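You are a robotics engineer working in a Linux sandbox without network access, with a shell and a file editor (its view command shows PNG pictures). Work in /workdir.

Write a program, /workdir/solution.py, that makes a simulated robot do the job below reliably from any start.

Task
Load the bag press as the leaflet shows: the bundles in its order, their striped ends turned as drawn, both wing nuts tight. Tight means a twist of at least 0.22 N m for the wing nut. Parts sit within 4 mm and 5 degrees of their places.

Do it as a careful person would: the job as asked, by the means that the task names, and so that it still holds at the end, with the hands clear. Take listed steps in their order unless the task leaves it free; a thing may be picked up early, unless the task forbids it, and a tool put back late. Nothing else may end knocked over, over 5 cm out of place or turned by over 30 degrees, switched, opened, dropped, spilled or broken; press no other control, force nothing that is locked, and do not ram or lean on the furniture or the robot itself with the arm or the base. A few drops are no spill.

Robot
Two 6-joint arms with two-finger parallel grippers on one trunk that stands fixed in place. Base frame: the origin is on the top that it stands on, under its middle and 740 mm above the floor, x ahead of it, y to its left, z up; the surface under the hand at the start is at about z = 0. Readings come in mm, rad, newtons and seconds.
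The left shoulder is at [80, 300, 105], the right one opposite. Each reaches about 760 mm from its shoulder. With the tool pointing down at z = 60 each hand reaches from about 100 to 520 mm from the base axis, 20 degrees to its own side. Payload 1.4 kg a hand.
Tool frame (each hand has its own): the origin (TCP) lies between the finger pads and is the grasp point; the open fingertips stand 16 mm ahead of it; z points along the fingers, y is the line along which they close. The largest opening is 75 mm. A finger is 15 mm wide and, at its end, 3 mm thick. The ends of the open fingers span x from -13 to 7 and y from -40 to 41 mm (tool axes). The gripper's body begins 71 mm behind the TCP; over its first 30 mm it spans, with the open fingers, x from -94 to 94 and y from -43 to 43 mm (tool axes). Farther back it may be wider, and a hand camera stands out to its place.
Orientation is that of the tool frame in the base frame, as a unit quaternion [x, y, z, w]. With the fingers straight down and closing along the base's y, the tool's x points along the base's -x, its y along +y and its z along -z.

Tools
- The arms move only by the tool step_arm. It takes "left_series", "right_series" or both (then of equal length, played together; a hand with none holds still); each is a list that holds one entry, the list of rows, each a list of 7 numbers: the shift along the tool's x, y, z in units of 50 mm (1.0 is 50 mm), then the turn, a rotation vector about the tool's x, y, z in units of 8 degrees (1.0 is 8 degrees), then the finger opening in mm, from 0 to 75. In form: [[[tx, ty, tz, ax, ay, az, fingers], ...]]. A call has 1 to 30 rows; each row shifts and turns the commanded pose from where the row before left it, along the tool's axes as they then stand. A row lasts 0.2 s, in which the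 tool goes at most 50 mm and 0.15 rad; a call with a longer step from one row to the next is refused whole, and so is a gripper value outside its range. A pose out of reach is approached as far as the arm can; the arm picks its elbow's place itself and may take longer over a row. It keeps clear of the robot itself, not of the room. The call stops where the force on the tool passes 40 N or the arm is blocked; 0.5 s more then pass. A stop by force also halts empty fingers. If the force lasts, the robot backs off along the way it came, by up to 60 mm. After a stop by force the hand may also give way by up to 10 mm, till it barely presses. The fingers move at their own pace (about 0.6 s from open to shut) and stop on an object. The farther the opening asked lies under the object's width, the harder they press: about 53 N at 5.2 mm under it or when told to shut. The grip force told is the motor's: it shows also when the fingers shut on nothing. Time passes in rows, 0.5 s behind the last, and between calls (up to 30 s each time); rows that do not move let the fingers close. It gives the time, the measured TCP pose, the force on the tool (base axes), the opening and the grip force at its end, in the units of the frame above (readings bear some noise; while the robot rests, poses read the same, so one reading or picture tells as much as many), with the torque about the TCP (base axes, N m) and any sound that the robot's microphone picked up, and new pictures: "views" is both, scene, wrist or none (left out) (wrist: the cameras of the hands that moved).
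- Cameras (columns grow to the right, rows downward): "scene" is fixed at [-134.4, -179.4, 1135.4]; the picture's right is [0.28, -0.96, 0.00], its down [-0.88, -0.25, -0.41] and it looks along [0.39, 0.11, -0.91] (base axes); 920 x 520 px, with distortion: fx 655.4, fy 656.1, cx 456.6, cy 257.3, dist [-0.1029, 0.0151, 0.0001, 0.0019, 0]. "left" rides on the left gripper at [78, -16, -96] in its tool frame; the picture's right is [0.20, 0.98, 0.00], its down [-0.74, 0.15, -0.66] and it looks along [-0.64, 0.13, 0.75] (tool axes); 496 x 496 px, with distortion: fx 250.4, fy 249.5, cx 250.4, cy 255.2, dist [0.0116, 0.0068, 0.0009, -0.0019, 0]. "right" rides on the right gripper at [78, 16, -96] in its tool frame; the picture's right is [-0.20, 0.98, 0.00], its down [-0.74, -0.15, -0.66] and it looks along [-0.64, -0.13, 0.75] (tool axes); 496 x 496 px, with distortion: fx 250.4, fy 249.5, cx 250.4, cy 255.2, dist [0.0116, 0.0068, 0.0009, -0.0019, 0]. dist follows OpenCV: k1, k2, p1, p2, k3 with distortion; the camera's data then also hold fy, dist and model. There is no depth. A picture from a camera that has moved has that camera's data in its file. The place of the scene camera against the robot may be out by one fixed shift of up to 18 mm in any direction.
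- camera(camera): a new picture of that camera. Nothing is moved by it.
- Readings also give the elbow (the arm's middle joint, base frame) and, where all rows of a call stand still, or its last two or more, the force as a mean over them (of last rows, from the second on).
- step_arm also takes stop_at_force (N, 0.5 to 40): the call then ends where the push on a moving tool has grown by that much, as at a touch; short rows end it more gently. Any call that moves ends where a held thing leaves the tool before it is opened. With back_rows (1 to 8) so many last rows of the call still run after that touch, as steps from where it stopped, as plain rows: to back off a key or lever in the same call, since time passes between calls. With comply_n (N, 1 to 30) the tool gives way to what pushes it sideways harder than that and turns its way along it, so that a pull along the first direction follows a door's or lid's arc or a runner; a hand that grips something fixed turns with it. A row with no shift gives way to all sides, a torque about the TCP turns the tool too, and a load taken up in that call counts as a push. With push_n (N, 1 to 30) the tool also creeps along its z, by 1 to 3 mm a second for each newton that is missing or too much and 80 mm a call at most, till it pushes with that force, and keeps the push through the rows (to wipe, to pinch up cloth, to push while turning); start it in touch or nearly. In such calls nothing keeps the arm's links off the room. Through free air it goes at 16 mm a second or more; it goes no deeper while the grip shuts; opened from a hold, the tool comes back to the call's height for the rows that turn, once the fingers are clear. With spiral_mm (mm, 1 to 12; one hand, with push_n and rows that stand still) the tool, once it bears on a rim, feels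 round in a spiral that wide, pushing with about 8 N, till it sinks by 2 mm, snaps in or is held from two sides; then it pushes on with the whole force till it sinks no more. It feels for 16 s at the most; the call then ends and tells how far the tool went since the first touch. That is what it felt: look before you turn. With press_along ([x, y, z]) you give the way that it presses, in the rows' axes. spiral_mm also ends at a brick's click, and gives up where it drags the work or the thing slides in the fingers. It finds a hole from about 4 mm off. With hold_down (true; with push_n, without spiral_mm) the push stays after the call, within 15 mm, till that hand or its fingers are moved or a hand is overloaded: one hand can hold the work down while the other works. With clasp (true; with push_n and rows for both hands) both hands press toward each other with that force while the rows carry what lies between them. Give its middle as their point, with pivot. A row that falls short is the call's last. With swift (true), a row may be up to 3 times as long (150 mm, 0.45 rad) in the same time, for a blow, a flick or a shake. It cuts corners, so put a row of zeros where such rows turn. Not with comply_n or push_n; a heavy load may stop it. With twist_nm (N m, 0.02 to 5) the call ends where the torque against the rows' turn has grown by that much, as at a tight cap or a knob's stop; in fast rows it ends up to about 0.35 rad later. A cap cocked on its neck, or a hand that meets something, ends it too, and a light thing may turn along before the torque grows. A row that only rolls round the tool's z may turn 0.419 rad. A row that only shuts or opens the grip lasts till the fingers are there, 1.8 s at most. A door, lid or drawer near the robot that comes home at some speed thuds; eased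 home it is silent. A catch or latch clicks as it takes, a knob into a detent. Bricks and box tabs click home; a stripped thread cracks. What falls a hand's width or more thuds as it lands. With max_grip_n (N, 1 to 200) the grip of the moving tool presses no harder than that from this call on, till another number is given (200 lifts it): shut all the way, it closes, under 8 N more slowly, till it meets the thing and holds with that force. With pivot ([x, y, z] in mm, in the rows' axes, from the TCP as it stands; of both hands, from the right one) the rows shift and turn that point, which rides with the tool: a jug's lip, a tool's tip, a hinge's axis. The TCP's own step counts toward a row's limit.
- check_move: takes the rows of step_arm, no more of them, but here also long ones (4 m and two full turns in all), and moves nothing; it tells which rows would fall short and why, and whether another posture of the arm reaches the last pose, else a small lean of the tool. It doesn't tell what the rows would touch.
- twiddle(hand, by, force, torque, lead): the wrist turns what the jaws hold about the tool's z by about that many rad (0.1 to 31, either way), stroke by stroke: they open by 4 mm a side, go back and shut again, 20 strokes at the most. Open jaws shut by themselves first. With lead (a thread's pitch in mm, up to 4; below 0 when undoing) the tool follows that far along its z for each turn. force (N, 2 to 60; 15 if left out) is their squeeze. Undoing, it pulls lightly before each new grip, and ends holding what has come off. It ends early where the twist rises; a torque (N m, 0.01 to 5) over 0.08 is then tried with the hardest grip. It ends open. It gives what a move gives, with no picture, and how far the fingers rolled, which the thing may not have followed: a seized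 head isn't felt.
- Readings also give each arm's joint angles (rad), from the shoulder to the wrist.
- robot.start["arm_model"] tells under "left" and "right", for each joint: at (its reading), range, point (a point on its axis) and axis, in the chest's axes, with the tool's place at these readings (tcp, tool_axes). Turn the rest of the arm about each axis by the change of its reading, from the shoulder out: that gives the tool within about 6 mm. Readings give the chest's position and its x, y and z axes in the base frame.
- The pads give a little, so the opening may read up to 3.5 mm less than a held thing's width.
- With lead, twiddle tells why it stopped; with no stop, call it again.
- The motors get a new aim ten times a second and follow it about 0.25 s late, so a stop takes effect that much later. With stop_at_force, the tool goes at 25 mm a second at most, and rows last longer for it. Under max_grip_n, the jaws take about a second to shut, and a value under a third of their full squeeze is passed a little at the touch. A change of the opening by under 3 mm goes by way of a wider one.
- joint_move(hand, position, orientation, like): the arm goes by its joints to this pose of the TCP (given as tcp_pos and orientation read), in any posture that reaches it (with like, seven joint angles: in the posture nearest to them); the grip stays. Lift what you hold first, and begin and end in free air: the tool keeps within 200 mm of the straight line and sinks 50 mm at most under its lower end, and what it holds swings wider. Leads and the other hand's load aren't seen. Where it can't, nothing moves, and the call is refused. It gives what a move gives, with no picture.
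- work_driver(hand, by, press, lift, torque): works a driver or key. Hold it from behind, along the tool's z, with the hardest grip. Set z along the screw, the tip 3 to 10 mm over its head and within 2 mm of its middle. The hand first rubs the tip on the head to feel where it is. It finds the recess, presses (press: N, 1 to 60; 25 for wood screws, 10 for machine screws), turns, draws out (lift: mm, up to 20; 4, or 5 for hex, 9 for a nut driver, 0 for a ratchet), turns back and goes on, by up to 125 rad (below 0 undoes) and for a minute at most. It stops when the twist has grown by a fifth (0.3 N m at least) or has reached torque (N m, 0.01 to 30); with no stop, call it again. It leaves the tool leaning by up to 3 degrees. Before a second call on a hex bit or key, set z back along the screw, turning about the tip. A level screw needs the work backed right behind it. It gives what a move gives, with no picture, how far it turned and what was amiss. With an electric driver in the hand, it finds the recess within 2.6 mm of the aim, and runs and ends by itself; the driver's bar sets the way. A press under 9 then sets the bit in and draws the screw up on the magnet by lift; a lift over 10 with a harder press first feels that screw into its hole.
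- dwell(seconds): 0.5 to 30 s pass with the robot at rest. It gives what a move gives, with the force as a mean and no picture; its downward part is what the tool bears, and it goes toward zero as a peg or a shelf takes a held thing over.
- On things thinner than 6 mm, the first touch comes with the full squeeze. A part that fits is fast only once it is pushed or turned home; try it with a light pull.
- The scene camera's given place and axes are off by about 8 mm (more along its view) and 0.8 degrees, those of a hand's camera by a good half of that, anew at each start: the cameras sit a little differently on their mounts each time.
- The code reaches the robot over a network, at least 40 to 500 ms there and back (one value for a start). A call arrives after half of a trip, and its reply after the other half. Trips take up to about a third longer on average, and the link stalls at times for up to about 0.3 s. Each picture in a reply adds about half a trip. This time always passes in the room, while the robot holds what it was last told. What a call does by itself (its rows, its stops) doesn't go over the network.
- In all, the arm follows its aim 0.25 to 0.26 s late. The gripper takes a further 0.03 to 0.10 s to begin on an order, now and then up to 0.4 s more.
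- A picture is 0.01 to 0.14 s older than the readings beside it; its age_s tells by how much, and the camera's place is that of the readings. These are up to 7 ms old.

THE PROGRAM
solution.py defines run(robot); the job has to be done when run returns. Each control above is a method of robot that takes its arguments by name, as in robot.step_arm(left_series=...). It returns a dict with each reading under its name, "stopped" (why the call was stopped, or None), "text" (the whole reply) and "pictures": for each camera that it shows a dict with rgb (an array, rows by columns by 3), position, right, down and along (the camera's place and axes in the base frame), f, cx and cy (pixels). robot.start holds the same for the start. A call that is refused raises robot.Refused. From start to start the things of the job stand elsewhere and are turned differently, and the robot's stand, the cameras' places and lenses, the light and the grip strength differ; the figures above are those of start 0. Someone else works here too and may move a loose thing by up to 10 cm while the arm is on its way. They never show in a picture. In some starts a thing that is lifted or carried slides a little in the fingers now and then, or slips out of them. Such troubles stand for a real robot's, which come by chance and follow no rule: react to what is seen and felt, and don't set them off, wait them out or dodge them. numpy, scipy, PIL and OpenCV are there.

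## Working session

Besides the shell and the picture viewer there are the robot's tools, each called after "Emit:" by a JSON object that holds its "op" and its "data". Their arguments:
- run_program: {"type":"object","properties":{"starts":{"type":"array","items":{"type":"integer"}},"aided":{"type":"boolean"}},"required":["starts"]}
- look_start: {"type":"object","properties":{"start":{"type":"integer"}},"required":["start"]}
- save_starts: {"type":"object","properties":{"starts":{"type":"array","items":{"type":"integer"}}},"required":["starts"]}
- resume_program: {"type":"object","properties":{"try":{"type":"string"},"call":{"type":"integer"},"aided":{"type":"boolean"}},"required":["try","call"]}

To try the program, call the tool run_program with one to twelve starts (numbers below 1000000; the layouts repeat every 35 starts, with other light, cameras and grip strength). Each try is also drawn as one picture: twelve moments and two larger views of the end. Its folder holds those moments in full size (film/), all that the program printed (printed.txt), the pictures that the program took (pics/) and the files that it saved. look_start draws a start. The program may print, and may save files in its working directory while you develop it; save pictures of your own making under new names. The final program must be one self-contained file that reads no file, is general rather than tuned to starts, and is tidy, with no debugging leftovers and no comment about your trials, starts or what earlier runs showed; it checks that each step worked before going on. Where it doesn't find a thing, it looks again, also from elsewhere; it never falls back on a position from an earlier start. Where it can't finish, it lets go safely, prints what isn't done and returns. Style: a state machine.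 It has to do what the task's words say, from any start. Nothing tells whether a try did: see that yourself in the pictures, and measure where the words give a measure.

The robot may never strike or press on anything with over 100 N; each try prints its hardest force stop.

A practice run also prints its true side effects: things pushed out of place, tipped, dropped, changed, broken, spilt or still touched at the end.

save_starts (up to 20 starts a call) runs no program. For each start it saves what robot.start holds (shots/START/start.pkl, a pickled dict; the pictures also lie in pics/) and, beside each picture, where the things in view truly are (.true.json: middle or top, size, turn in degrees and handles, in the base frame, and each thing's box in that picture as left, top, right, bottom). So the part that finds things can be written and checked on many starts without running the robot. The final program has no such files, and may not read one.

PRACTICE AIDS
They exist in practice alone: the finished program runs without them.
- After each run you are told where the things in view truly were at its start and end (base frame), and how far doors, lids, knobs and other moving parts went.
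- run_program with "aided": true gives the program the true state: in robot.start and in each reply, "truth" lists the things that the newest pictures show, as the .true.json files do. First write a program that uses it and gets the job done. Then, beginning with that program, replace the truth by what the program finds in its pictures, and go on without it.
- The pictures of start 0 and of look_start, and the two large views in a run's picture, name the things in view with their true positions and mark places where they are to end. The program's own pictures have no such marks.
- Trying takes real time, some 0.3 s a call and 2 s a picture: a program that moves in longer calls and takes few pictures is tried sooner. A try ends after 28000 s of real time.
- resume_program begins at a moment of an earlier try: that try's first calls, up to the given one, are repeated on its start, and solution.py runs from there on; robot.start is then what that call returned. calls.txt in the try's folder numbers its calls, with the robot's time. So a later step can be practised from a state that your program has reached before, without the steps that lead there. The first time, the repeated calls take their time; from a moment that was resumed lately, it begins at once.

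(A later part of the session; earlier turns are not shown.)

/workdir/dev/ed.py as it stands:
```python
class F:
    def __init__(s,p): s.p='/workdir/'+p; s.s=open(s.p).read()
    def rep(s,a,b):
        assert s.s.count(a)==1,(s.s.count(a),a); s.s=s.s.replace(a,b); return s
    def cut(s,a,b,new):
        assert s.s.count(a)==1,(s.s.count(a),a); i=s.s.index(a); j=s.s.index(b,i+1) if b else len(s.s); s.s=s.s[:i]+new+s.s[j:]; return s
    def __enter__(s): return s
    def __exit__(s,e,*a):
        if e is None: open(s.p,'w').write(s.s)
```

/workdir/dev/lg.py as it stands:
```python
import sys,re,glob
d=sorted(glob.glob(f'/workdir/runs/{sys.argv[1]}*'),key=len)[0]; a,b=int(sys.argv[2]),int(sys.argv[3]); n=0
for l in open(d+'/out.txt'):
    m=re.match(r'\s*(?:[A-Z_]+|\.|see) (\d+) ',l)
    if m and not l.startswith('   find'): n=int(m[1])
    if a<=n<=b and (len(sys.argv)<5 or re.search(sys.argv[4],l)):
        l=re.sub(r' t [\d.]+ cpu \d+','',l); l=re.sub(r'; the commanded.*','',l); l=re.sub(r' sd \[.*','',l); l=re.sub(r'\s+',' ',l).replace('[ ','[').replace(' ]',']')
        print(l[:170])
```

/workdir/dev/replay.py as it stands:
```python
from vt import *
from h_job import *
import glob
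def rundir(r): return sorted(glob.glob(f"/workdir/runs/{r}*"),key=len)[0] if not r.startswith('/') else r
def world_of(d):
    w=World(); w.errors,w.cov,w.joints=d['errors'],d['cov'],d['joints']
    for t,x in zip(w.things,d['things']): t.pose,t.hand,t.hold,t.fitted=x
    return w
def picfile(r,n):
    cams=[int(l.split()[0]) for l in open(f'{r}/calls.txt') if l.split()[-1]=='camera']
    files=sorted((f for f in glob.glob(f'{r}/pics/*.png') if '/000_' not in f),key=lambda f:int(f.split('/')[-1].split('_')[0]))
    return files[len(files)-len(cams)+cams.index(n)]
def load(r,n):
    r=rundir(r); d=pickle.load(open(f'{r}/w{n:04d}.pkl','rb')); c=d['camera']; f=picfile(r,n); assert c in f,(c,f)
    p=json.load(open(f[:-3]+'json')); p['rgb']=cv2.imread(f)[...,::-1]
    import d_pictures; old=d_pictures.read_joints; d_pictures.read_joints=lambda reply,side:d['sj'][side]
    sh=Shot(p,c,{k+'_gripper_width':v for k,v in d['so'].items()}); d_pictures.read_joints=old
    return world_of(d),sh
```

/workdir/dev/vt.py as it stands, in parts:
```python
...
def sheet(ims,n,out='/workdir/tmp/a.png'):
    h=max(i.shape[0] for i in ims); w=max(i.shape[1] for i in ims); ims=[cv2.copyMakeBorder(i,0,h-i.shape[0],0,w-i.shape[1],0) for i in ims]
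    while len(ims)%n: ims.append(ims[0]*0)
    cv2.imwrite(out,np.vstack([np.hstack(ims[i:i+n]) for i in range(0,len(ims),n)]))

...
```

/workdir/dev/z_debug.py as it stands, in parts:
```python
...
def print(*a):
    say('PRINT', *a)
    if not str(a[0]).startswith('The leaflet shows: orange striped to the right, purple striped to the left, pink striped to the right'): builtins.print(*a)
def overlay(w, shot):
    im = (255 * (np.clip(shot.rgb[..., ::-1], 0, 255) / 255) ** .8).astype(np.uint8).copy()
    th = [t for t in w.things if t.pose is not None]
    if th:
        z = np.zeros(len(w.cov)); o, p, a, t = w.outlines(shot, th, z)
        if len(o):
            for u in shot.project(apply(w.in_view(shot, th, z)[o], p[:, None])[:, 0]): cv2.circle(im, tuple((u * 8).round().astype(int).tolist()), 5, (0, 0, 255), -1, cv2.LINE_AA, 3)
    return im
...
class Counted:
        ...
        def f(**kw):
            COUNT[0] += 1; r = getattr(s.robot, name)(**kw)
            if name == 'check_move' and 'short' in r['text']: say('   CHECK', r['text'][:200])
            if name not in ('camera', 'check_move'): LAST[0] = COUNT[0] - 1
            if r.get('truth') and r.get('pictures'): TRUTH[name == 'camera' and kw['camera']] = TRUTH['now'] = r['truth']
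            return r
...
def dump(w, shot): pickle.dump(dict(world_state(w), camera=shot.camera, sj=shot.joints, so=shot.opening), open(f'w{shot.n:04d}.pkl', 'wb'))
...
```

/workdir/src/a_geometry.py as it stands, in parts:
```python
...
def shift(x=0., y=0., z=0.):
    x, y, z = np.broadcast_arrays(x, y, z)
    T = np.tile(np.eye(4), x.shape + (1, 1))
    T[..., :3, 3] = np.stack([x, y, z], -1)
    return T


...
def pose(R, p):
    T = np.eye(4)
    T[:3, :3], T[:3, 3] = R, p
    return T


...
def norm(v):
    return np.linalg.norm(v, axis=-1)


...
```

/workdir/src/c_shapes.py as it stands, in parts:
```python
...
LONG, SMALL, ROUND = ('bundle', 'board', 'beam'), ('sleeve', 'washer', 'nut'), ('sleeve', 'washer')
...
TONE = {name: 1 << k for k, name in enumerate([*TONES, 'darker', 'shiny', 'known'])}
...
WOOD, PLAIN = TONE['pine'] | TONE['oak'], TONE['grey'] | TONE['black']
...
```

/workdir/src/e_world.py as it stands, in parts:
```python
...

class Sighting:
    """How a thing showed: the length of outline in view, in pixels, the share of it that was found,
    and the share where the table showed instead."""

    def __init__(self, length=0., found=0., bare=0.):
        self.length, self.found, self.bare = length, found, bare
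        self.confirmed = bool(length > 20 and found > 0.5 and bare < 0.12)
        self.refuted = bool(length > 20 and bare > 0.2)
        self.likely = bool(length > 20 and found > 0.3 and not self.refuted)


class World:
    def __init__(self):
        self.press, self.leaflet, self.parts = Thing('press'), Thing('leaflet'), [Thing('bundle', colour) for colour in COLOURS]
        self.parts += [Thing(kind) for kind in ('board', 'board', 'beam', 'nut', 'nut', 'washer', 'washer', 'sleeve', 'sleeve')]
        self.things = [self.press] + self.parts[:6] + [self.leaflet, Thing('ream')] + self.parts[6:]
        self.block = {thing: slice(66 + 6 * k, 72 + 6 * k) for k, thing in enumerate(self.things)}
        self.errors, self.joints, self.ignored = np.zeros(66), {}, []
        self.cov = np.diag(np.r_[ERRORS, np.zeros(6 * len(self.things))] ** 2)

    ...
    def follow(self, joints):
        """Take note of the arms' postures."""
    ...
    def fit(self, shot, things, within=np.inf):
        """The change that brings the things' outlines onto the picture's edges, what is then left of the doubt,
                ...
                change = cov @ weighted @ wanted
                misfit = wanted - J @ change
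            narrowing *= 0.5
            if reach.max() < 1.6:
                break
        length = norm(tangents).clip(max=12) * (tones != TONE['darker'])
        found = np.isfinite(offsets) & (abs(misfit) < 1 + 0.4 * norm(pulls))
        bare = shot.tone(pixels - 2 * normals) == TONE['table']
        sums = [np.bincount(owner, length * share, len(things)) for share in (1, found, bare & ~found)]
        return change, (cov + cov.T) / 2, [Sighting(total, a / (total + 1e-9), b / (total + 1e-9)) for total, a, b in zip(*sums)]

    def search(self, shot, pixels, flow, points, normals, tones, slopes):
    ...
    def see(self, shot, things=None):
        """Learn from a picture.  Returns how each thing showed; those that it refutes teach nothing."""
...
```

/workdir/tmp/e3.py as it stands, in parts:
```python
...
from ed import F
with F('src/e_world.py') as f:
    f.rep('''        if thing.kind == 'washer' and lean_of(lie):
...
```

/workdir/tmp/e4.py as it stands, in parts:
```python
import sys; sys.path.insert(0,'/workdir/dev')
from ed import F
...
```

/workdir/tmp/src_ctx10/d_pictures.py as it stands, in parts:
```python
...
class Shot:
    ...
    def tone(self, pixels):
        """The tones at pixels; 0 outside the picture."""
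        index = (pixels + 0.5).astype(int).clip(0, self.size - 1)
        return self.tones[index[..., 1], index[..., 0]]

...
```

```bash
cd /workdir && cat > dev/x30.py <<'E'
from replay import *
r=rundir('049_start2030'); ims=[]
for n in (244,248,251,254,737,762):
    try: w,sh=load(r,n)
    except Exception: w,sh=load(r,n+1)
    w.follow(sh.joints); w.see(sh)
    im=overlay(w,sh,1); cv2.putText(im,str(n),(5,20),0,.7,(0,255,255),2); ims.append(im[:496,:496])
sheet(ims,3)
E
cd dev && OMP_NUM_THREADS=1 python x30.py; cd ..; python dev/lg.py 049_start2030 233 246 | cut -c1-150
```

```text
 see 233 left 9 pur(708,0.94,0.00) [0.1 0.1 -0.1 0. 0. 0.1] 
NEXT_STEP 233 purple bundle [318.2 -5. 58.8] rel [1.2 -0. 58.8 -0. -0.1 -178.9] 
EXAMINE 233 
PLAN 233 
APPROACH 233 board [399.4 -362.6 -0.] rel [358.1 84. -0.1 0. 0. 95.4] 
 carry right True [-54.8 0. -19.4 0. -27.9 0.] [318.2 -3.9 79.] roll -0 
 . 234 l 4 at [165.9 509.4 272.3] lag [-1.3 -2.2 0.] F [1.9 2.6 2.8] Mz 0.05 w 75.2 
 . 235 r 2 at [450.4 -354.3 77.5] lag [-3.5 3.1 3.1] F [-0.2 0.5 1.5] Mz -0.02 w 66.0 
 see 236 right 2 boa(455,0.87,0.00) [0.1 -0.1 -0. 0. 0. 0.1] 
 see 237 scene 13 [-0. -0. 0. -0. 0. -0.] 
DESCEND 238 board [399.4 -362.8 -0.] rel [358.2 84.3 -0.1 0. 0. 95.5] 
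 . 239 r 4 at [449.8 -356. 30.4] lag [-4. 1.6 -0.8] F [-0.3 0.2 1.7] Mz -0.04 w 66.0 
 see 240 right 2 boa(495,0.90,0.00) [0.8 -0.5 0. 0. -0. -0.2] 
 . 241 r 3 at [455.7 -358.5 30.7] lag [-0.7 0.8 0.] F [-3.5 1.2 -1.2] Mz 0.04 w 66.0 
 . 242 r 3 at [454.4 -357.9 25.9] lag [-1.5 1.2 0.8] F [-1.1 0.1 0.7] Mz 0.0 w 66.0 
 . 243 r 3 at [455. -357.9 22.3] lag [-1.1 1.4 0.5] F [3.8 -0.5 0.2] Mz -0.02 w 66.0 
 . 244 r 2 at [454.8 -357.7 19.3] lag [-1.1 1.7 0.5] F [0.3 0.4 1.7] Mz -0.02 w 66.0 
 see 245 right 2 boa(479,0.86,0.00) [-0.2 0.3 0. -0. -0. 0.1] 
TAKE 245 board [400. -362.9 -0.] rel [358.3 84.9 -0.1 0. 0. 95.4] 
 . 246 r 4 at [454.7 -357.1 19.] lag [-0.8 1.8 0.2] F [-4. 0. 0.1] Mz -0.04 w 52.8 
```

View /workdir/tmp/a.png

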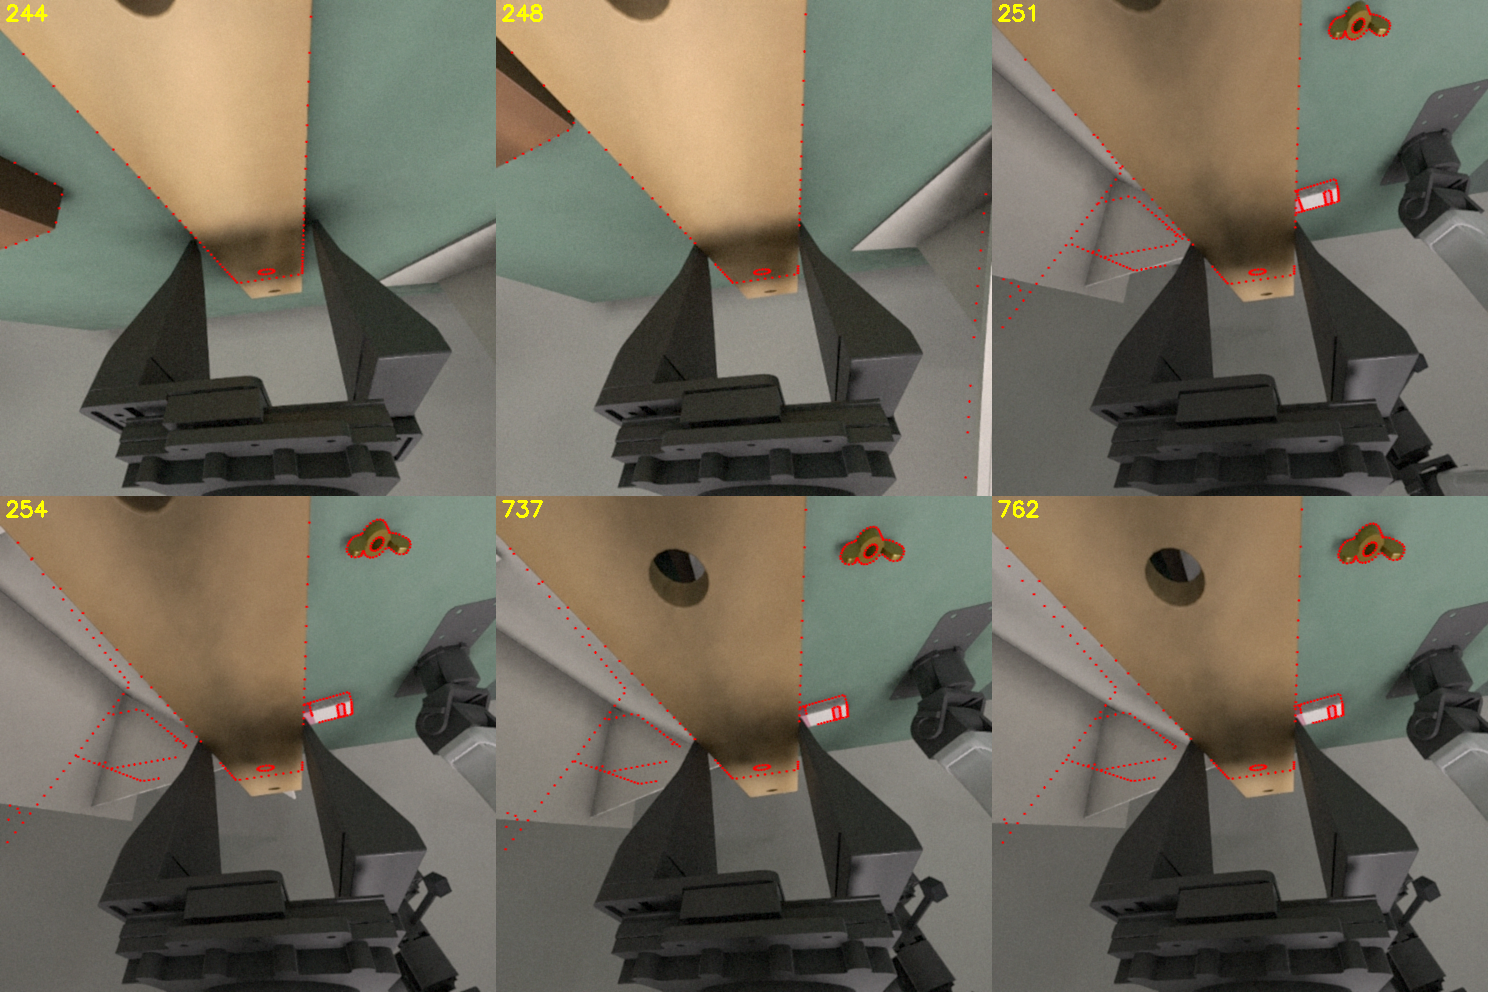

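```bash
cd /workdir && cat > tmp/e5.py <<'E'
import sys; sys.path.insert(0,'/workdir/dev')
from ed import F
with F('src/e_world.py') as f:
    f.cut("class Sighting:","class World:",'''class Sighting:
    """How a thing showed: the length of outline in view, in pixels, how much of it was found, and where the table showed instead.
    The edges across a long part are also counted by themselves, as only they tell whether it has shifted lengthwise."""

    def __init__(self, length=0., found=0., bare=0., across=0., across_found=0., overrun=0.):
        self.length, self.found, self.bare = length, found / (length + 1e-9), bare / (length + 1e-9)
        self.dbg = across, across_found / (across + 1e-9), overrun / (across + 1e-9)
        self.refuted = bool(length > 20 and self.bare > 0.2)
        self.confirmed = bool(length > 20 and self.found > 0.5 and self.bare < 0.12 and not self.refuted)
        self.likely = bool(length > 20 and self.found > 0.3 and not self.refuted)


''')
    f.rep('''        sums = [np.bincount(owner, length * share, len(things)) for share in (1, found, bare & ~found)]
        return change, (cov + cov.T) / 2, [Sighting(total, a / (total + 1e-9), b / (total + 1e-9)) for total, a, b in zip(*sums)]
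''','''        across = np.array([thing.long for thing in things])[owner] & (abs(along[:, 0]) < 0.5 * norm(along))
        overrun = shot.tone(pixels + 2 * normals) & np.where(tones & WOOD, WOOD | TONE['brass'], tones & ~TONE['black']) > 0
        sums = [np.bincount(owner, length * share, len(things)) for share in (1, found, bare & ~found, across, across & found, across & ~found & (overrun | bare))]
        return change, (cov + cov.T) / 2, [Sighting(*counts) for counts in zip(*sums)]
''')
E
python tmp/e5.py; cat > dev/x31.py <<'E'
from replay import *
import os,re
rows=[]
for r in sorted(glob.glob('/workdir/runs/049_*')+glob.glob('/workdir/runs/046_*'))[int(sys.argv[1])::2]:
    state=None; name_=None; cnt=0
    for l in open(r+'/out.txt'):
        m=re.match(r'([A-Z_]+) (\d+) t \S+ cpu \d+ (.*?) \[(.*?)\]',l)
        if m: state,name_,pos=m[1],m[3],np.array(m[4].split(),float); cnt=0
        m=re.match(r'\s+see (\d+) (\w+)',l)
        if m and state in('APPROACH','DESCEND','TAKE','BRING') and name_.split()[-1] in LONG:
            n=int(m[1])
            if n>800 and r.endswith('2030'): break
            w,sh=load(r,n); w.follow(sh.joints)
            c=[t for t in w.parts if str(t)==name_ and t.pose is not None and not t.fitted]
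            if not c: continue
            t=min(c,key=lambda t:-1e3*bool(t.hand)+norm(t.pose[:3,3]-pos))
            out=[]
            for dx in (0,)+((15,-15,40,-40) if state=='APPROACH' else ()):
                keep=t.pose; t.pose=t.pose@shift(dx)
                s=w.fit(sh,[t])[2][0]; out.append((dx,s.length,s.found,s.bare,*s.dbg,s.confirmed)); t.pose=keep
            rows.append((r[-4:],n,state,t.kind,sh.camera=='scene',out))
pickle.dump(rows,open(f'/workdir/tmp/ends{sys.argv[1]}.pkl','wb'))
E
cd dev; export OMP_NUM_THREADS=1; time (python x31.py 0 & python x31.py 1; wait); cat > x32.py <<'E'
import pickle,numpy as np
np.set_printoptions(precision=2,suppress=True,linewidth=200)
R=sum((pickle.load(open(f'/workdir/tmp/ends{k}.pkl','rb')) for k in (0,1)),[])
print(len(R))
for r in R:
    o=r[5][0]
    if o[4]>12 and (o[5]<.35 or o[6]>.4): print(*r[:4],'S' if r[4] else 'h',np.array(o[1:],float))
E
python x32.py | head -90
```

```text
1428
1021 269 TAKE bundle h [669.15   0.17   0.22 281.37   0.35   0.41   0.  ]
2030 236 APPROACH board h [453.11   0.89   0.    57.81   0.11   0.89   1.  ]
2030 240 DESCEND board h [493.53   0.92   0.    62.21   0.33   0.67   1.  ]
2030 245 DESCEND board h [479.92   0.86   0.    65.04   0.     1.     1.  ]
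2030 248 TAKE board h [424.12   0.88   0.    65.22   0.22   0.78   1.  ]
2030 251 BRING board h [418.9    0.87   0.    66.64   0.34   0.66   1.  ]
2030 252 BRING board S [24.25  0.    1.   12.78  0.    1.    0.  ]
2030 254 BRING board h [415.42   0.88   0.    66.48   0.34   0.66   1.  ]
2030 255 BRING board S [27.47  0.    0.86 12.54  0.    1.    0.  ]
2030 265 BRING board h [412.61   0.84   0.    66.29   0.     1.     1.  ]
2030 266 BRING board S [27.93  0.    0.86 12.8   0.    1.    0.  ]
2030 268 BRING board h [402.99   0.85   0.    66.34   0.11   0.89   1.  ]
2030 473 BRING board h [401.52   0.87   0.    67.69   0.22   0.78   1.  ]
2030 482 APPROACH board h [459.77   0.89   0.    59.16   0.11   0.89   1.  ]
2030 486 DESCEND board h [491.33   0.9    0.    63.49   0.23   0.77   1.  ]
2030 492 DESCEND board h [483.06   0.88   0.    65.35   0.11   0.89   1.  ]
2030 495 TAKE board h [414.2    0.86   0.    65.12   0.22   0.78   1.  ]
2030 498 BRING board h [416.98   0.84   0.    65.17   0.     1.     1.  ]
2030 499 BRING board S [24.24  0.    0.84 12.78  0.    1.    0.  ]
2030 501 BRING board h [422.18   0.85   0.    65.41   0.     1.     1.  ]
2030 710 BRING board h [423.87   0.86   0.    66.75   0.11   0.89   1.  ]
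2030 719 APPROACH board h [457.11   0.87   0.    59.26   0.     1.     1.  ]
2030 723 DESCEND board h [490.65   0.88   0.    63.89   0.11   0.89   1.  ]
2030 728 DESCEND board h [480.74   0.88   0.    65.05   0.11   0.89   1.  ]
2030 731 TAKE board h [422.59   0.85   0.    65.18   0.11   0.89   1.  ]
2030 734 BRING board h [417.93   0.84   0.    65.21   0.     1.     1.  ]
2030 735 BRING board S [24.33  0.    1.   12.86  0.    1.    0.  ]
2030 737 BRING board h [418.53   0.84   0.    65.26   0.     1.     1.  ]
2034 335 APPROACH bundle S [73.24  0.87  0.   13.86  0.34  0.    1.  ]
2037 360 APPROACH bundle S [42.85  0.76  0.   13.07  0.23  0.    1.  ]
2040 137 TAKE board h [368.38   0.86   0.    66.31   0.22   0.78   1.  ]
2059 299 APPROACH bundle S [32.45  0.33  0.   13.1   0.09  0.    0.  ]
1019 59 APPROACH bundle h [693.7    0.07   0.86 354.06   0.     1.     0.  ]
1019 60 APPROACH bundle S [120.68   0.09   0.31  42.91   0.13   0.8    0.  ]
1023 73 TAKE bundle S [38.67  0.35  0.   31.27  0.27  0.    0.  ]
1023 120 BRING board S [125.98   0.53   0.    34.78   0.15   0.     1.  ]
1028 103 DESCEND board h [432.14   0.     0.85  64.82   0.     1.     0.  ]
2039 99 BRING bundle h [741.58   0.35   0.   485.17   0.34   0.08   0.  ]
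2039 402 BRING beam S [143.36   0.89   0.    29.91   0.49   0.51   1.  ]
2047 351 BRING bundle h [293.18   0.     0.   144.     0.     0.92   0.  ]
2053 365 APPROACH beam h [474.17   0.     0.94  42.25   0.     1.     0.  ]
2053 366 APPROACH beam S [49.51  0.    1.   24.87  0.    1.    0.  ]
2062 342 APPROACH beam h [501.46   0.86   0.05  45.84   0.     1.     1.  ]
2062 343 APPROACH beam S [87.46  0.52  0.44 22.81  0.13  0.8   0.  ]
2062 346 DESCEND beam h [488.76   0.76   0.15  47.56   0.     1.     0.  ]
2062 351 DESCEND beam h [461.95   0.68   0.21  48.76   0.     1.     0.  ]
2062 354 APPROACH beam h [495.94   0.91   0.    45.71   0.     0.89   1.  ]
2062 355 APPROACH beam S [86.77  0.63  0.35 22.88  0.13  0.8   0.  ]
2062 358 DESCEND beam h [493.12   0.9    0.    47.63   0.     1.     1.  ]
2062 363 DESCEND beam h [463.47   0.88   0.03  48.59   0.22   0.67   1.  ]
2062 367 TAKE beam S [78.49  0.6   0.07 27.74  0.15  0.73  1.  ]
2062 370 BRING beam S [163.69   0.61   0.1   32.34   0.09   0.86   1.  ]
2062 373 BRING beam S [167.94   0.56   0.13  40.24   0.07   0.93   0.  ]
real	1m27.621s
user	2m33.321s
sys	0m13.160s
```

```bash
cd /workdir && wc -l src/*.py && cat src/e_world.py
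```

```text
   114 src/a_geometry.py
   107 src/b_kinematics.py
   232 src/c_shapes.py
    83 src/d_pictures.py
   377 src/e_world.py
   337 src/f_planning.py
   126 src/g_arms.py
   654 src/h_job.py
  2030 total
from d_pictures import *
# ------------------------------------------------------------------------------------------
# The world: one estimate of the arms' errors, the scene camera's place and the things' poses,
# improved by each picture as in a Kalman filter.
# ------------------------------------------------------------------------------------------

BLOCK = {'left': slice(0, 30), 'right': slice(30, 60), 'scene': slice(60, 66)}
ERRORS = np.r_[ArmModel.SPREAD, ArmModel.SPREAD, 14, 14, 18, [0.014] * 3]
ON_TABLE = np.array([100, 100, 0.03, 0.0002, 0.0002, 0.25])
SLIDE, PINCH = np.array([1, 0.1, 1, 0.002, 0.006, 0.002]), shift(z=10)


def climb(score, start, spread, rounds, tries=300):
    """A random search from start for the best score; spread is a matrix that scales the steps."""
    rng = np.random.default_rng(0)
    for k in range(rounds):
        samples = np.vstack([start, start + 0.6 ** k * rng.normal(size=(tries, len(spread))) @ spread])
        start = samples[score(samples).argmax()]
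    return start


class Sighting:
    """How a thing showed: the length of outline in view, in pixels, how much of it was found, and where the table showed instead.
    The edges across a long part are also counted by themselves, as only they tell whether it has shifted lengthwise."""

    def __init__(self, length=0., found=0., bare=0., across=0., across_found=0., overrun=0.):
        self.length, self.found, self.bare = length, found / (length + 1e-9), bare / (length + 1e-9)
        self.dbg = across, across_found / (across + 1e-9), overrun / (across + 1e-9)
        self.refuted = bool(length > 20 and self.bare > 0.2)
        self.confirmed = bool(length > 20 and self.found > 0.5 and self.bare < 0.12 and not self.refuted)
        self.likely = bool(length > 20 and self.found > 0.3 and not self.refuted)


class World:
    def __init__(self):
        self.press, self.leaflet, self.parts = Thing('press'), Thing('leaflet'), [Thing('bundle', colour) for colour in COLOURS]
        self.parts += [Thing(kind) for kind in ('board', 'board', 'beam', 'nut', 'nut', 'washer', 'washer', 'sleeve', 'sleeve')]
        self.things = [self.press] + self.parts[:6] + [self.leaflet, Thing('ream')] + self.parts[6:]
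        self.block = {thing: slice(66 + 6 * k, 72 + 6 * k) for k, thing in enumerate(self.things)}
        self.errors, self.joints, self.ignored = np.zeros(66), {}, []
        self.cov = np.diag(np.r_[ERRORS, np.zeros(6 * len(self.things))] ** 2)

    def doubt(self, thing, spread, frame=None):
        """Allow that the thing has shifted and turned by about spread, along level axes or those of a frame on it."""
        if frame is None:
            frame = pose(thing.pose[:3, :3].T, 0) @ spin(2, yaw_of(thing.pose))
        block, R = self.block[thing], frame[:3, :3]
        moves = np.block([[R, np.cross(frame[:3, 3], R.T).T], [0 * R, R]]) * spread
        moves[5] *= not thing.round
        self.cov[block, block] += moves @ moves.T

    def place(self, thing, where, spread, hand=None):
        """Take the thing to be at where, give or take spread; with hand, it rides along with that hand."""
        thing.pose, thing.hand = where, hand
        thing.hold = inv(where) @ self.model(hand).tool(self.joints[hand]) if hand else None
        self.cov[self.block[thing]] = self.cov[:, self.block[thing]] = 0
        self.doubt(thing, spread)

    def pinch(self, part, hand):
        """The fingers have shut on the part.  A small one they have drawn to their middle."""
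        tool = self.model(hand).tool(self.joints[hand])
        if part.long:
            self.place(part, part.pose, [1.5, 1.5, 0.8, 0.01, 0.015, 0.02], hand)
        else:
            aside = (part.pose[:3, 3] - tool[:3, 3]) @ tool[:3, 1] * tool[:3, 1]
            self.place(part, shift(*-aside) @ part.pose, [0.5, 0.5, 0.4, 0.002, 0.002, 0.1], hand)

    def turn_round(self, thing):
        """Swap the thing's two ends in the estimate."""
        change = np.zeros(len(self.cov))
        change[self.block[thing]][5] = np.pi
        self.accept(change, self.cov)

    def model(self, side, change=np.zeros(66)):
        return ArmModel(side, (self.errors + change[:66])[BLOCK[side]])

    def follow(self, joints):
        """Take note of the arms' postures."""
        for side, q in joints.items():
            rest, kept = slice(BLOCK[side].stop - 6, BLOCK[side].stop), np.exp(-sweep(q - self.joints.get(side, q)) / 120)
            self.errors[rest] *= kept
            self.cov[rest] *= kept
            self.cov[:, rest] *= kept
            self.cov[rest, rest] += np.diag(ERRORS[rest] ** 2) * (1 - kept ** 2)
            self.joints[side] = q
        for thing in self.things:
            if thing.hand:
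                thing.pose = self.model(thing.hand).tool(self.joints[thing.hand]) @ inv(thing.hold)

    def find_mount(self, shots):
        """Learn where a hand's camera sits from where the open fingers show in its pictures."""
        shot, side = shots[0], shots[0].camera
        corners = FINGER_EDGE + [0, shot.opening[side] / 2, 0]
        edges = np.concatenate([np.linspace(corners[:-1], corners[1:], 13) * [1, sign, 1] for sign in (1, -1)], 1)

        def pixels(points, shifts):
            return shot.project(apply(inv(shift(*shifts.T) @ CAMERA[side]), points.reshape(-1, 3)))

        def score(shifts):
            at = pixels(edges[1::2], shifts)
            return sum(np.sqrt(norm(each.colour(at + k * normals) - each.colour(at - k * normals))).clip(max=7).sum(1)
                       for each in shots for k in (1, 3))

        normals = unit(pixels(edges[2::2], np.zeros(3)) - pixels(edges[1::2], np.zeros(3)))[:, ::-1] * [-1, 1]
        rough = climb(score, np.zeros(3), 5 * np.eye(3), 4, 1000)
        self.errors[BLOCK[side]][18:21] = climb(score, rough, np.diag([0.8, 0.8, 3]) @ CAMERA[side][:3, :3].T, 6)

    def camera(self, shot, change=np.zeros(66)):
        if shot.camera == 'scene':
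            return shot.given @ twist((self.errors + change[:66])[BLOCK['scene']])
        return self.model(shot.camera, change).camera(shot.joints[shot.camera])

    def in_view(self, shot, things, change):
        """The things' poses in the camera's frame, were the estimate changed by change."""
        places = [self.model(thing.hand, change).tool(shot.joints[thing.hand]) @ inv(thing.hold) if thing.hand else thing.pose
                  for thing in things]
        return inv(self.camera(shot, change)) @ np.array([T @ twist(change[self.block[thing]]) for thing, T in zip(things, places)])

    def slopes(self, shot, things, change):
        """How each pose of in_view twists with each element of change."""
        slopes = np.zeros((len(things), 6, len(change)))
        back = inv(self.in_view(shot, things, change))
        for name in {shot.camera} | {thing.hand for thing in things if thing.hand}:
            for k in range(66)[BLOCK[name]]:
                D = back @ self.in_view(shot, things, change + 1e-5 * (np.arange(len(change)) == k)) * 1e5
                slopes[..., k] = D[:, [0, 1, 2, 2, 0, 1], [3, 3, 3, 1, 2, 0]]
        for slope, thing in zip(slopes, things):
            slope[:, self.block[thing]] = np.kron(np.eye(2), twist(change[self.block[thing]])[:3, :3].T)
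        return slopes

    def hidden(self, shot, points, change=None):
        """Which points, in the camera's frame, lie behind the robot or behind a thing."""
        known = [thing for thing in self.things if thing.pose is not None]
        change = np.zeros(len(self.cov)) if change is None else change
        robot = TRUNK + [item for side in SIDES for item in
                         body_of(side, self.model(side, change).frames(shot.joints[side]), shot.opening[side])]
        back = inv(self.camera(shot, change))
        screens = [(back @ T, solid, 0.012) for T, solid in robot]
        screens += [(M, solid, 0.) for thing, M in zip(known, self.in_view(shot, known, change) if known else []) for solid in thing.looks]
        hidden, rays = ~shot.shows(points), unit(points)
        for M, solid, blur in screens:
            middle, back = apply(M, solid.middle), inv(M)
            margin = blur * norm(middle) - 0.3
            near = ~hidden & (norm(np.cross(rays, middle)) < solid.radius + margin)
            if near.any() and solid.distance(back[:3, 3]) > 12:
                hidden[near] = solid.hides(back[:3, 3], apply(back, points[near]), margin)
        return hidden

    def outlines(self, shot, things, change):
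        """The edge points of things that should show: owner, point, direction and tones of each."""
        poses = self.in_view(shot, things, change)
        pieces = [thing.outline(eye) for thing, eye in zip(things, inv(poses)[:, :3, 3])]
        owner = np.repeat(range(len(things)), [len(points) for points, _, _ in pieces])
        points, along, tones = map(np.concatenate, zip(*pieces))
        shown = ~self.hidden(shot, apply(poses[owner], points[:, None])[:, 0], change)
        return owner[shown], points[shown], along[shown], tones[shown]

    def fit(self, shot, things, within=np.inf):
        """The change that brings the things' outlines onto the picture's edges, what is then left of the doubt,
        and how each thing showed."""
        n = len(self.cov)
        change, narrowing = np.zeros(n), 1.
        for turn in range(7):
            if turn in (0, 1) and (turn == 0 or far):
                owner, points, along, tones = self.outlines(shot, things, change)
                if len(owner) < 5:
                    return np.zeros(n), self.cov, [Sighting()] * len(things)
                slopes = self.slopes(shot, things, change)[owner]
            poses = self.in_view(shot, things, change)[owner]
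            nudged = apply(poses, points[:, None] + 0.01 * np.vstack([np.zeros(3), np.eye(3)]))
            pixels = shot.project(nudged)
            pixels, flow = pixels[:, 0], 100 * (pixels[:, 1:] - pixels[:, :1])
            tangents = np.einsum('nk,nkj->nj', along, flow)
            normals = unit(tangents)[:, ::-1] * [-1, 1]
            pulls = np.einsum('nkj,nj->nk', flow, normals)
            J = np.einsum('nk,nkj->nj', np.c_[pulls, np.cross(points, pulls)], slopes)
            doubt = np.sqrt(((J @ self.cov) * J).sum(1).clip(0, within ** 2))
            if turn == 0:
                far = np.median(doubt) > 10
                if far:
                    change, narrowing = self.search(shot, pixels, flow, points, normals, tones, slopes), 0.4
                    continue
            reach = np.clip(1.5 * doubt, 1.5, 14) * narrowing + 0.8
            offsets = shot.find_edges(pixels, normals, tones, reach)
            weight = np.minimum(norm(tangents) / 6, 1) * np.isfinite(offsets)
            weight /= np.array([thing.edge_noise for thing in things])[owner] ** 2 * (1 + np.bincount(owner, weight)[owner] / 40)
            wanted = np.nan_to_num(offsets) + J @ change
            misfit = np.nan_to_num(offsets)
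            for scale in (reach, reach / 2, reach / 2):
                weighted = J.T * (weight / (1 + (misfit / scale) ** 2))
                cov = np.linalg.solve(np.eye(n) + self.cov @ weighted @ J, self.cov)
                change = cov @ weighted @ wanted
                misfit = wanted - J @ change
            narrowing *= 0.5
            if reach.max() < 1.6:
                break
        length = norm(tangents).clip(max=12) * (tones != TONE['darker'])
        found = np.isfinite(offsets) & (abs(misfit) < 1 + 0.4 * norm(pulls))
        bare = shot.tone(pixels - 2 * normals) == TONE['table']
        across = np.array([thing.long for thing in things])[owner] & (abs(along[:, 0]) < 0.5 * norm(along))
        overrun = shot.tone(pixels + 2 * normals) & np.where(tones & WOOD, WOOD | TONE['brass'], tones & ~TONE['black']) > 0
        sums = [np.bincount(owner, length * share, len(things)) for share in (1, found, bare & ~found, across, across & found, across & ~found & (overrun | bare))]
        return change, (cov + cov.T) / 2, [Sighting(*counts) for counts in zip(*sums)]

    def search(self, shot, pixels, flow, points, normals, tones, slopes):
        """A rough change that lays the outlines on the right tones, however far off they are."""
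        few = np.flatnonzero(tones != TONE['darker'])[::len(tones) // 300 + 1]
        moves = np.einsum('nkj,nki->inj', np.concatenate([flow, np.cross(points[:, :, None], flow, axis=1)], 1)[few], slopes[few])

        def score(changes):
            at = pixels[few] + np.tensordot(changes, moves, 1)
            inner, outer = (shot.tone(at + k * normals[few]) for k in (-4, 4))
            return ((inner & tones[few] > 0) * (1. + (outer == TONE['table'])) - (inner == TONE['table'])).sum(1)

        variances, axes = np.linalg.eigh(self.cov)
        return climb(score, np.zeros(len(self.cov)), (axes * np.sqrt(variances.clip(0))).T, 6, 1500)

    def accept(self, change, cov):
        turn = np.eye(len(cov))
        for thing, block in self.block.items():
            step = twist(change[block])
            turn[block, block] = np.kron(np.eye(2), step[:3, :3].T)
            if thing.hand:
                thing.hold = inv(step) @ thing.hold
            elif thing.pose is not None:
                thing.pose = thing.pose @ step
        self.errors, self.cov = self.errors + change[:66], turn @ cov @ turn.T
        self.follow(self.joints)

    def see(self, shot, things=None):
        """Learn from a picture.  Returns how each thing showed; those that it refutes teach nothing."""
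        self.follow(shot.joints)
        things = [thing for thing in things or self.things if thing.pose is not None]
        sightings = dict.fromkeys(self.things, Sighting())
        while things:
            change, cov, results = self.fit(shot, things)
            sightings.update(zip(things, results))
            if not any(result.refuted for result in results):
                self.accept(change, cov)
                for thing in things:
                    if thing.kind == 'bundle' and sightings[thing].likely and not thing.hand:
                        self.tell_ends(shot, thing)
                break
            things = [thing for thing in things if not sightings[thing].refuted]
        return sightings

    def find_in_fingers(self, shot, part):
        """Take a held part to have slid or swung between the fingers, if the picture fits that clearly better.
        Returns whether the picture shows the part at all."""
        self.doubt(part, 0.3 * SLIDE, part.hold @ PINCH)
        hold, cov, (unmoved,) = part.hold, self.cov, self.fit(shot, [part])[2]
        best = unmoved.likely * (unmoved.found + (0.1 if part.long else 0.25)), hold, np.zeros(len(cov)), cov
        for swing in sorted(np.arange(-40, 41, 2 if part.long else 8), key=abs):
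            if abs(swing) > 16 and (best[0] or part.small):
                break
            part.hold, self.cov = hold @ PINCH @ spin(1, swing * DEG) @ inv(PINCH), cov.copy()
            self.doubt(part, SLIDE * [3, 1, 2, 1, 3 if part.long else 12, 1], part.hold @ PINCH)
            change, narrowed, (sighting,) = self.fit(shot, [part], within=8.)
            if sighting.confirmed and sighting.found > best[0]:
                best = sighting.found, part.hold, change, narrowed
        part.hold = best[1]
        self.accept(*best[2:])
        return best[0] > 0

    def tell_ends(self, shot, bundle):
        """Add up what the pictures say about a bundle's striped end, and swap its ends when most of that is against."""
        def striped(x):
            """2 if its top shows a stripe about x, -1 if it is plain there, 0 if that cannot be told."""
            points = apply(inv(self.camera(shot)) @ bundle.pose, grid(x + np.arange(-16, 17, 2), (-8, 0, 8), [HEIGHT['bundle']]))
            pixels, hue = shot.project(points).reshape(-1, 3, 2), np.array(TONES[bundle.colour][0][:2])
            if abs(np.linalg.det([pixels[-1, 0] - pixels[0, 0], unit(pixels[0, 2] - pixels[0, 0])])) < 12 or self.hidden(shot, points).any():
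                return 0
            colours = np.log(shot.colour(pixels).mean(1) + 2)
            tint = (colours[:, ::2] - colours[:, 1:2]) @ hue / (hue @ hue)
            tint = np.sort(tint)[-3] - np.median(tint)
            return 2 * int(tint > 0.2) - int(tint < 0.08)

        bundle.sureness = min(bundle.sureness + striped(STRIPE_X) - striped(-STRIPE_X), 5)
        if bundle.sureness < 0:
            self.turn_round(bundle)
            bundle.sureness *= -1

    def blanked(self, shot):
        """The picture with the things whose places are known marked as such in its tones."""
        shot, known = copy.copy(shot), [thing for thing in self.things if thing.pose is not None]
        shot.tones = shot.tones.copy()
        for thing in known:
            for solid in thing.looks:
                points = apply(inv(self.camera(shot)) @ thing.pose, solid.points)
                if (ahead := points[:, 2] > 15).any():
                    cv2.fillConvexPoly(shot.tones, cv2.convexHull(np.int32(shot.project(points[ahead]).round())), TONE['known'])
        return shot

    def guesses(self, shot, thing, z, lie):
        """Poses at the height z where the picture's tones look like the thing, resting as in lie, each with its merit."""
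        rng, shot = np.random.default_rng(0), shot if z else self.blanked(shot)
        camera = shift(z=-z) @ self.camera(shot)
        solids = [solid for solid in looks(thing.kind, thing.colour, bool(lean_of(lie))) if solid.tones & ~TONE['darker']]
        back, eye, each = inv(camera), camera[:3, 3], 48 // len(solids)
        _, blobs, stats, _ = cv2.connectedComponentsWithStats(np.uint8(shot.tones.T & solids[0].tones > 0))
        sizes = stats[blobs, cv2.CC_STAT_AREA]
        pixels = np.argwhere((blobs > 0) & (sizes > 20) & (rng.random(sizes.shape) < 400 / sizes))
        if len(pixels) < 8:
            return []
        rays = unit(shot.rays(pixels)) @ camera[:3, :3].T
        rays = (rays / -rays[:, 2:].clip(max=-0.01))[rays[:, 2] < (-0.45 if thing.kind == 'washer' else -0.22)]
        rays = rays[~self.hidden(shot, apply(back, eye + rays * (eye[2] - apply(lie, solids[0].middle)[2])))]
        if len(rays) < 8:
            return []
        inner = np.vstack([solid.middle + rng.uniform(0.55, 0.95, (each, 1)) * (np.resize(rng.permutation(solid.edge), (each, 3)) - solid.middle)
                           for solid in solids])
        inner, tones, rim = apply(lie, inner), np.repeat([solid.tones for solid in solids], each), BULK[thing.kind][0]
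        telling, area = np.where(tones & PLAIN, 0.25, 1.), np.repeat([solid.area for solid in solids], each)
        outer = rng.permutation(apply(lie, rim.edge) + 7 * unit((rim.face_a + rim.face_b) @ lie[:3, :3].T * [1, 1, 0]))[:32]
        clear = TONE['table'] | TONE['known']
        if thing.kind == 'washer' and lean_of(lie):
            outer, clear = np.c_[circle(16), np.zeros(24)] + apply(lie, solids[0].middle), TONE['table']

        def score(places):
            poses = back @ flat(*places.T)
            inside, around = (shot.tone(shot.project(apply(poses, points))) for points in (inner, outer))
            shown = np.maximum((inside != TONE['known']) @ telling, (0.8 if thing.long else 0.55) * telling.sum())
            return ((inside & tones > 0) @ telling / shown * (1 + 0.7 * (around & clear > 0).mean(1))
                    - 1.5 * (inside == TONE['table']) @ area / area.sum() - 0.3 * (around & solids[0].tones > 0).mean(1))

        rays, yaws = rng.choice(rays, 12000), rng.uniform(-1, 1, 12000) * (70 * DEG if thing.kind == 'leaflet' else np.pi)
        within = apply(spin(2, yaws), rng.choice(inner[tones == tones[0]], (len(yaws), 1)))[:, 0]
        places = np.c_[(eye + rays * (eye[2] - within[:, 2:]) - within)[:, :2], yaws]
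        places = places[(norm(abs(places[:, :2]) - FOOT['left'][:2, 3]) < 750) & (places[:, 0] > -20)]
        places, best = places[np.argsort(-score(places))], []
        spread = np.diag([rim.radius / 12 + 2] * 2 + [15 / (rim.radius + 30)])
        while len(places) and len(best) < 5:
            ends = np.array([climb(score, places[0] + [0, 0, turn], spread, 4, 200) for turn in (0, np.pi)])
            best.append(ends[score(ends).argmax()])
            places = places[norm(places[:, :2] - places[0, :2]) > rim.radius / 4 + 15]
        merits = score(np.array(best)) if best else []
        return [(merit, flat(*place, z) @ lie) for merit, place in zip(merits, best) if merit > (1.45 if tones[0] & PLAIN else 0.8)]

    def is_vacant(self, thing, place):
        """Whether the thing could lie at place: nothing else does, and the place is not one to be ignored."""
        taken = [item for rest in self.things if rest.pose is not None for item in rest.bulk()] + self.ignored
        return all(solid.distance(apply(inv(T) @ place, thing.looks[0].middle)) > (11 if thing.kind == 'washer' else 3) for T, solid in taken)

    def likeness(self, shots, thing, place, shot):
        """How well all the pictures show the thing about at the place where one of them has it."""
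        self.place(thing, place, ON_TABLE)
        change = self.fit(shot, [thing], within=3.)[0]
        self.place(thing, place @ twist(change[self.block[thing]]), ON_TABLE.clip(max=[1] * 3 + [0.05] * 3))
        sightings = [self.fit(each, [thing], within=3.)[2][0] for each in shots]
        thing.pose = None
        return sum(sighting.found - sighting.bare for sighting in sightings)

    def find(self, shots, thing, z=0.):
        """Look for a thing whose place is not known, on the table or at the height z.  Returns whether the pictures show it."""
        guesses = []
        for lie in thing.lies:
            guesses += sorted([(merit, place, shot) for shot in shots for merit, place in self.guesses(shot, thing, z, lie)
                               if self.is_vacant(thing, place)], key=lambda guess: -guess[0])[:8]
        if thing.last_pose is not None and self.is_vacant(thing, place := flat(*thing.last_pose[:2, 3], yaw_of(thing.last_pose), z)):
            guesses += [(0, place, shot) for shot in shots]
        if len(thing.lies) > 1:
            guesses.sort(key=lambda guess: -self.likeness(shots, thing, *guess[1:]))
        for _, place, shot in guesses:
            self.follow(shot.joints)
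            self.place(thing, place, ON_TABLE)
            thing.sureness = 0
            change, cov, (sighting,) = self.fit(shot, [thing], within=3.)
            whole = thing.outline(inv(self.in_view(shot, [thing], change))[0, :3, 3])[0]
            if sighting.confirmed and len(self.outlines(shot, [thing], change)[0]) > 0.5 * len(whole) * thing.small:
                self.accept(change, cov)
                votes = [self.see(another, [thing])[thing] for another in shots if another is not shot]
                if sum(vote.refuted - vote.confirmed for vote in votes) < 1:
                    return True
            thing.pose = None
        return False
```

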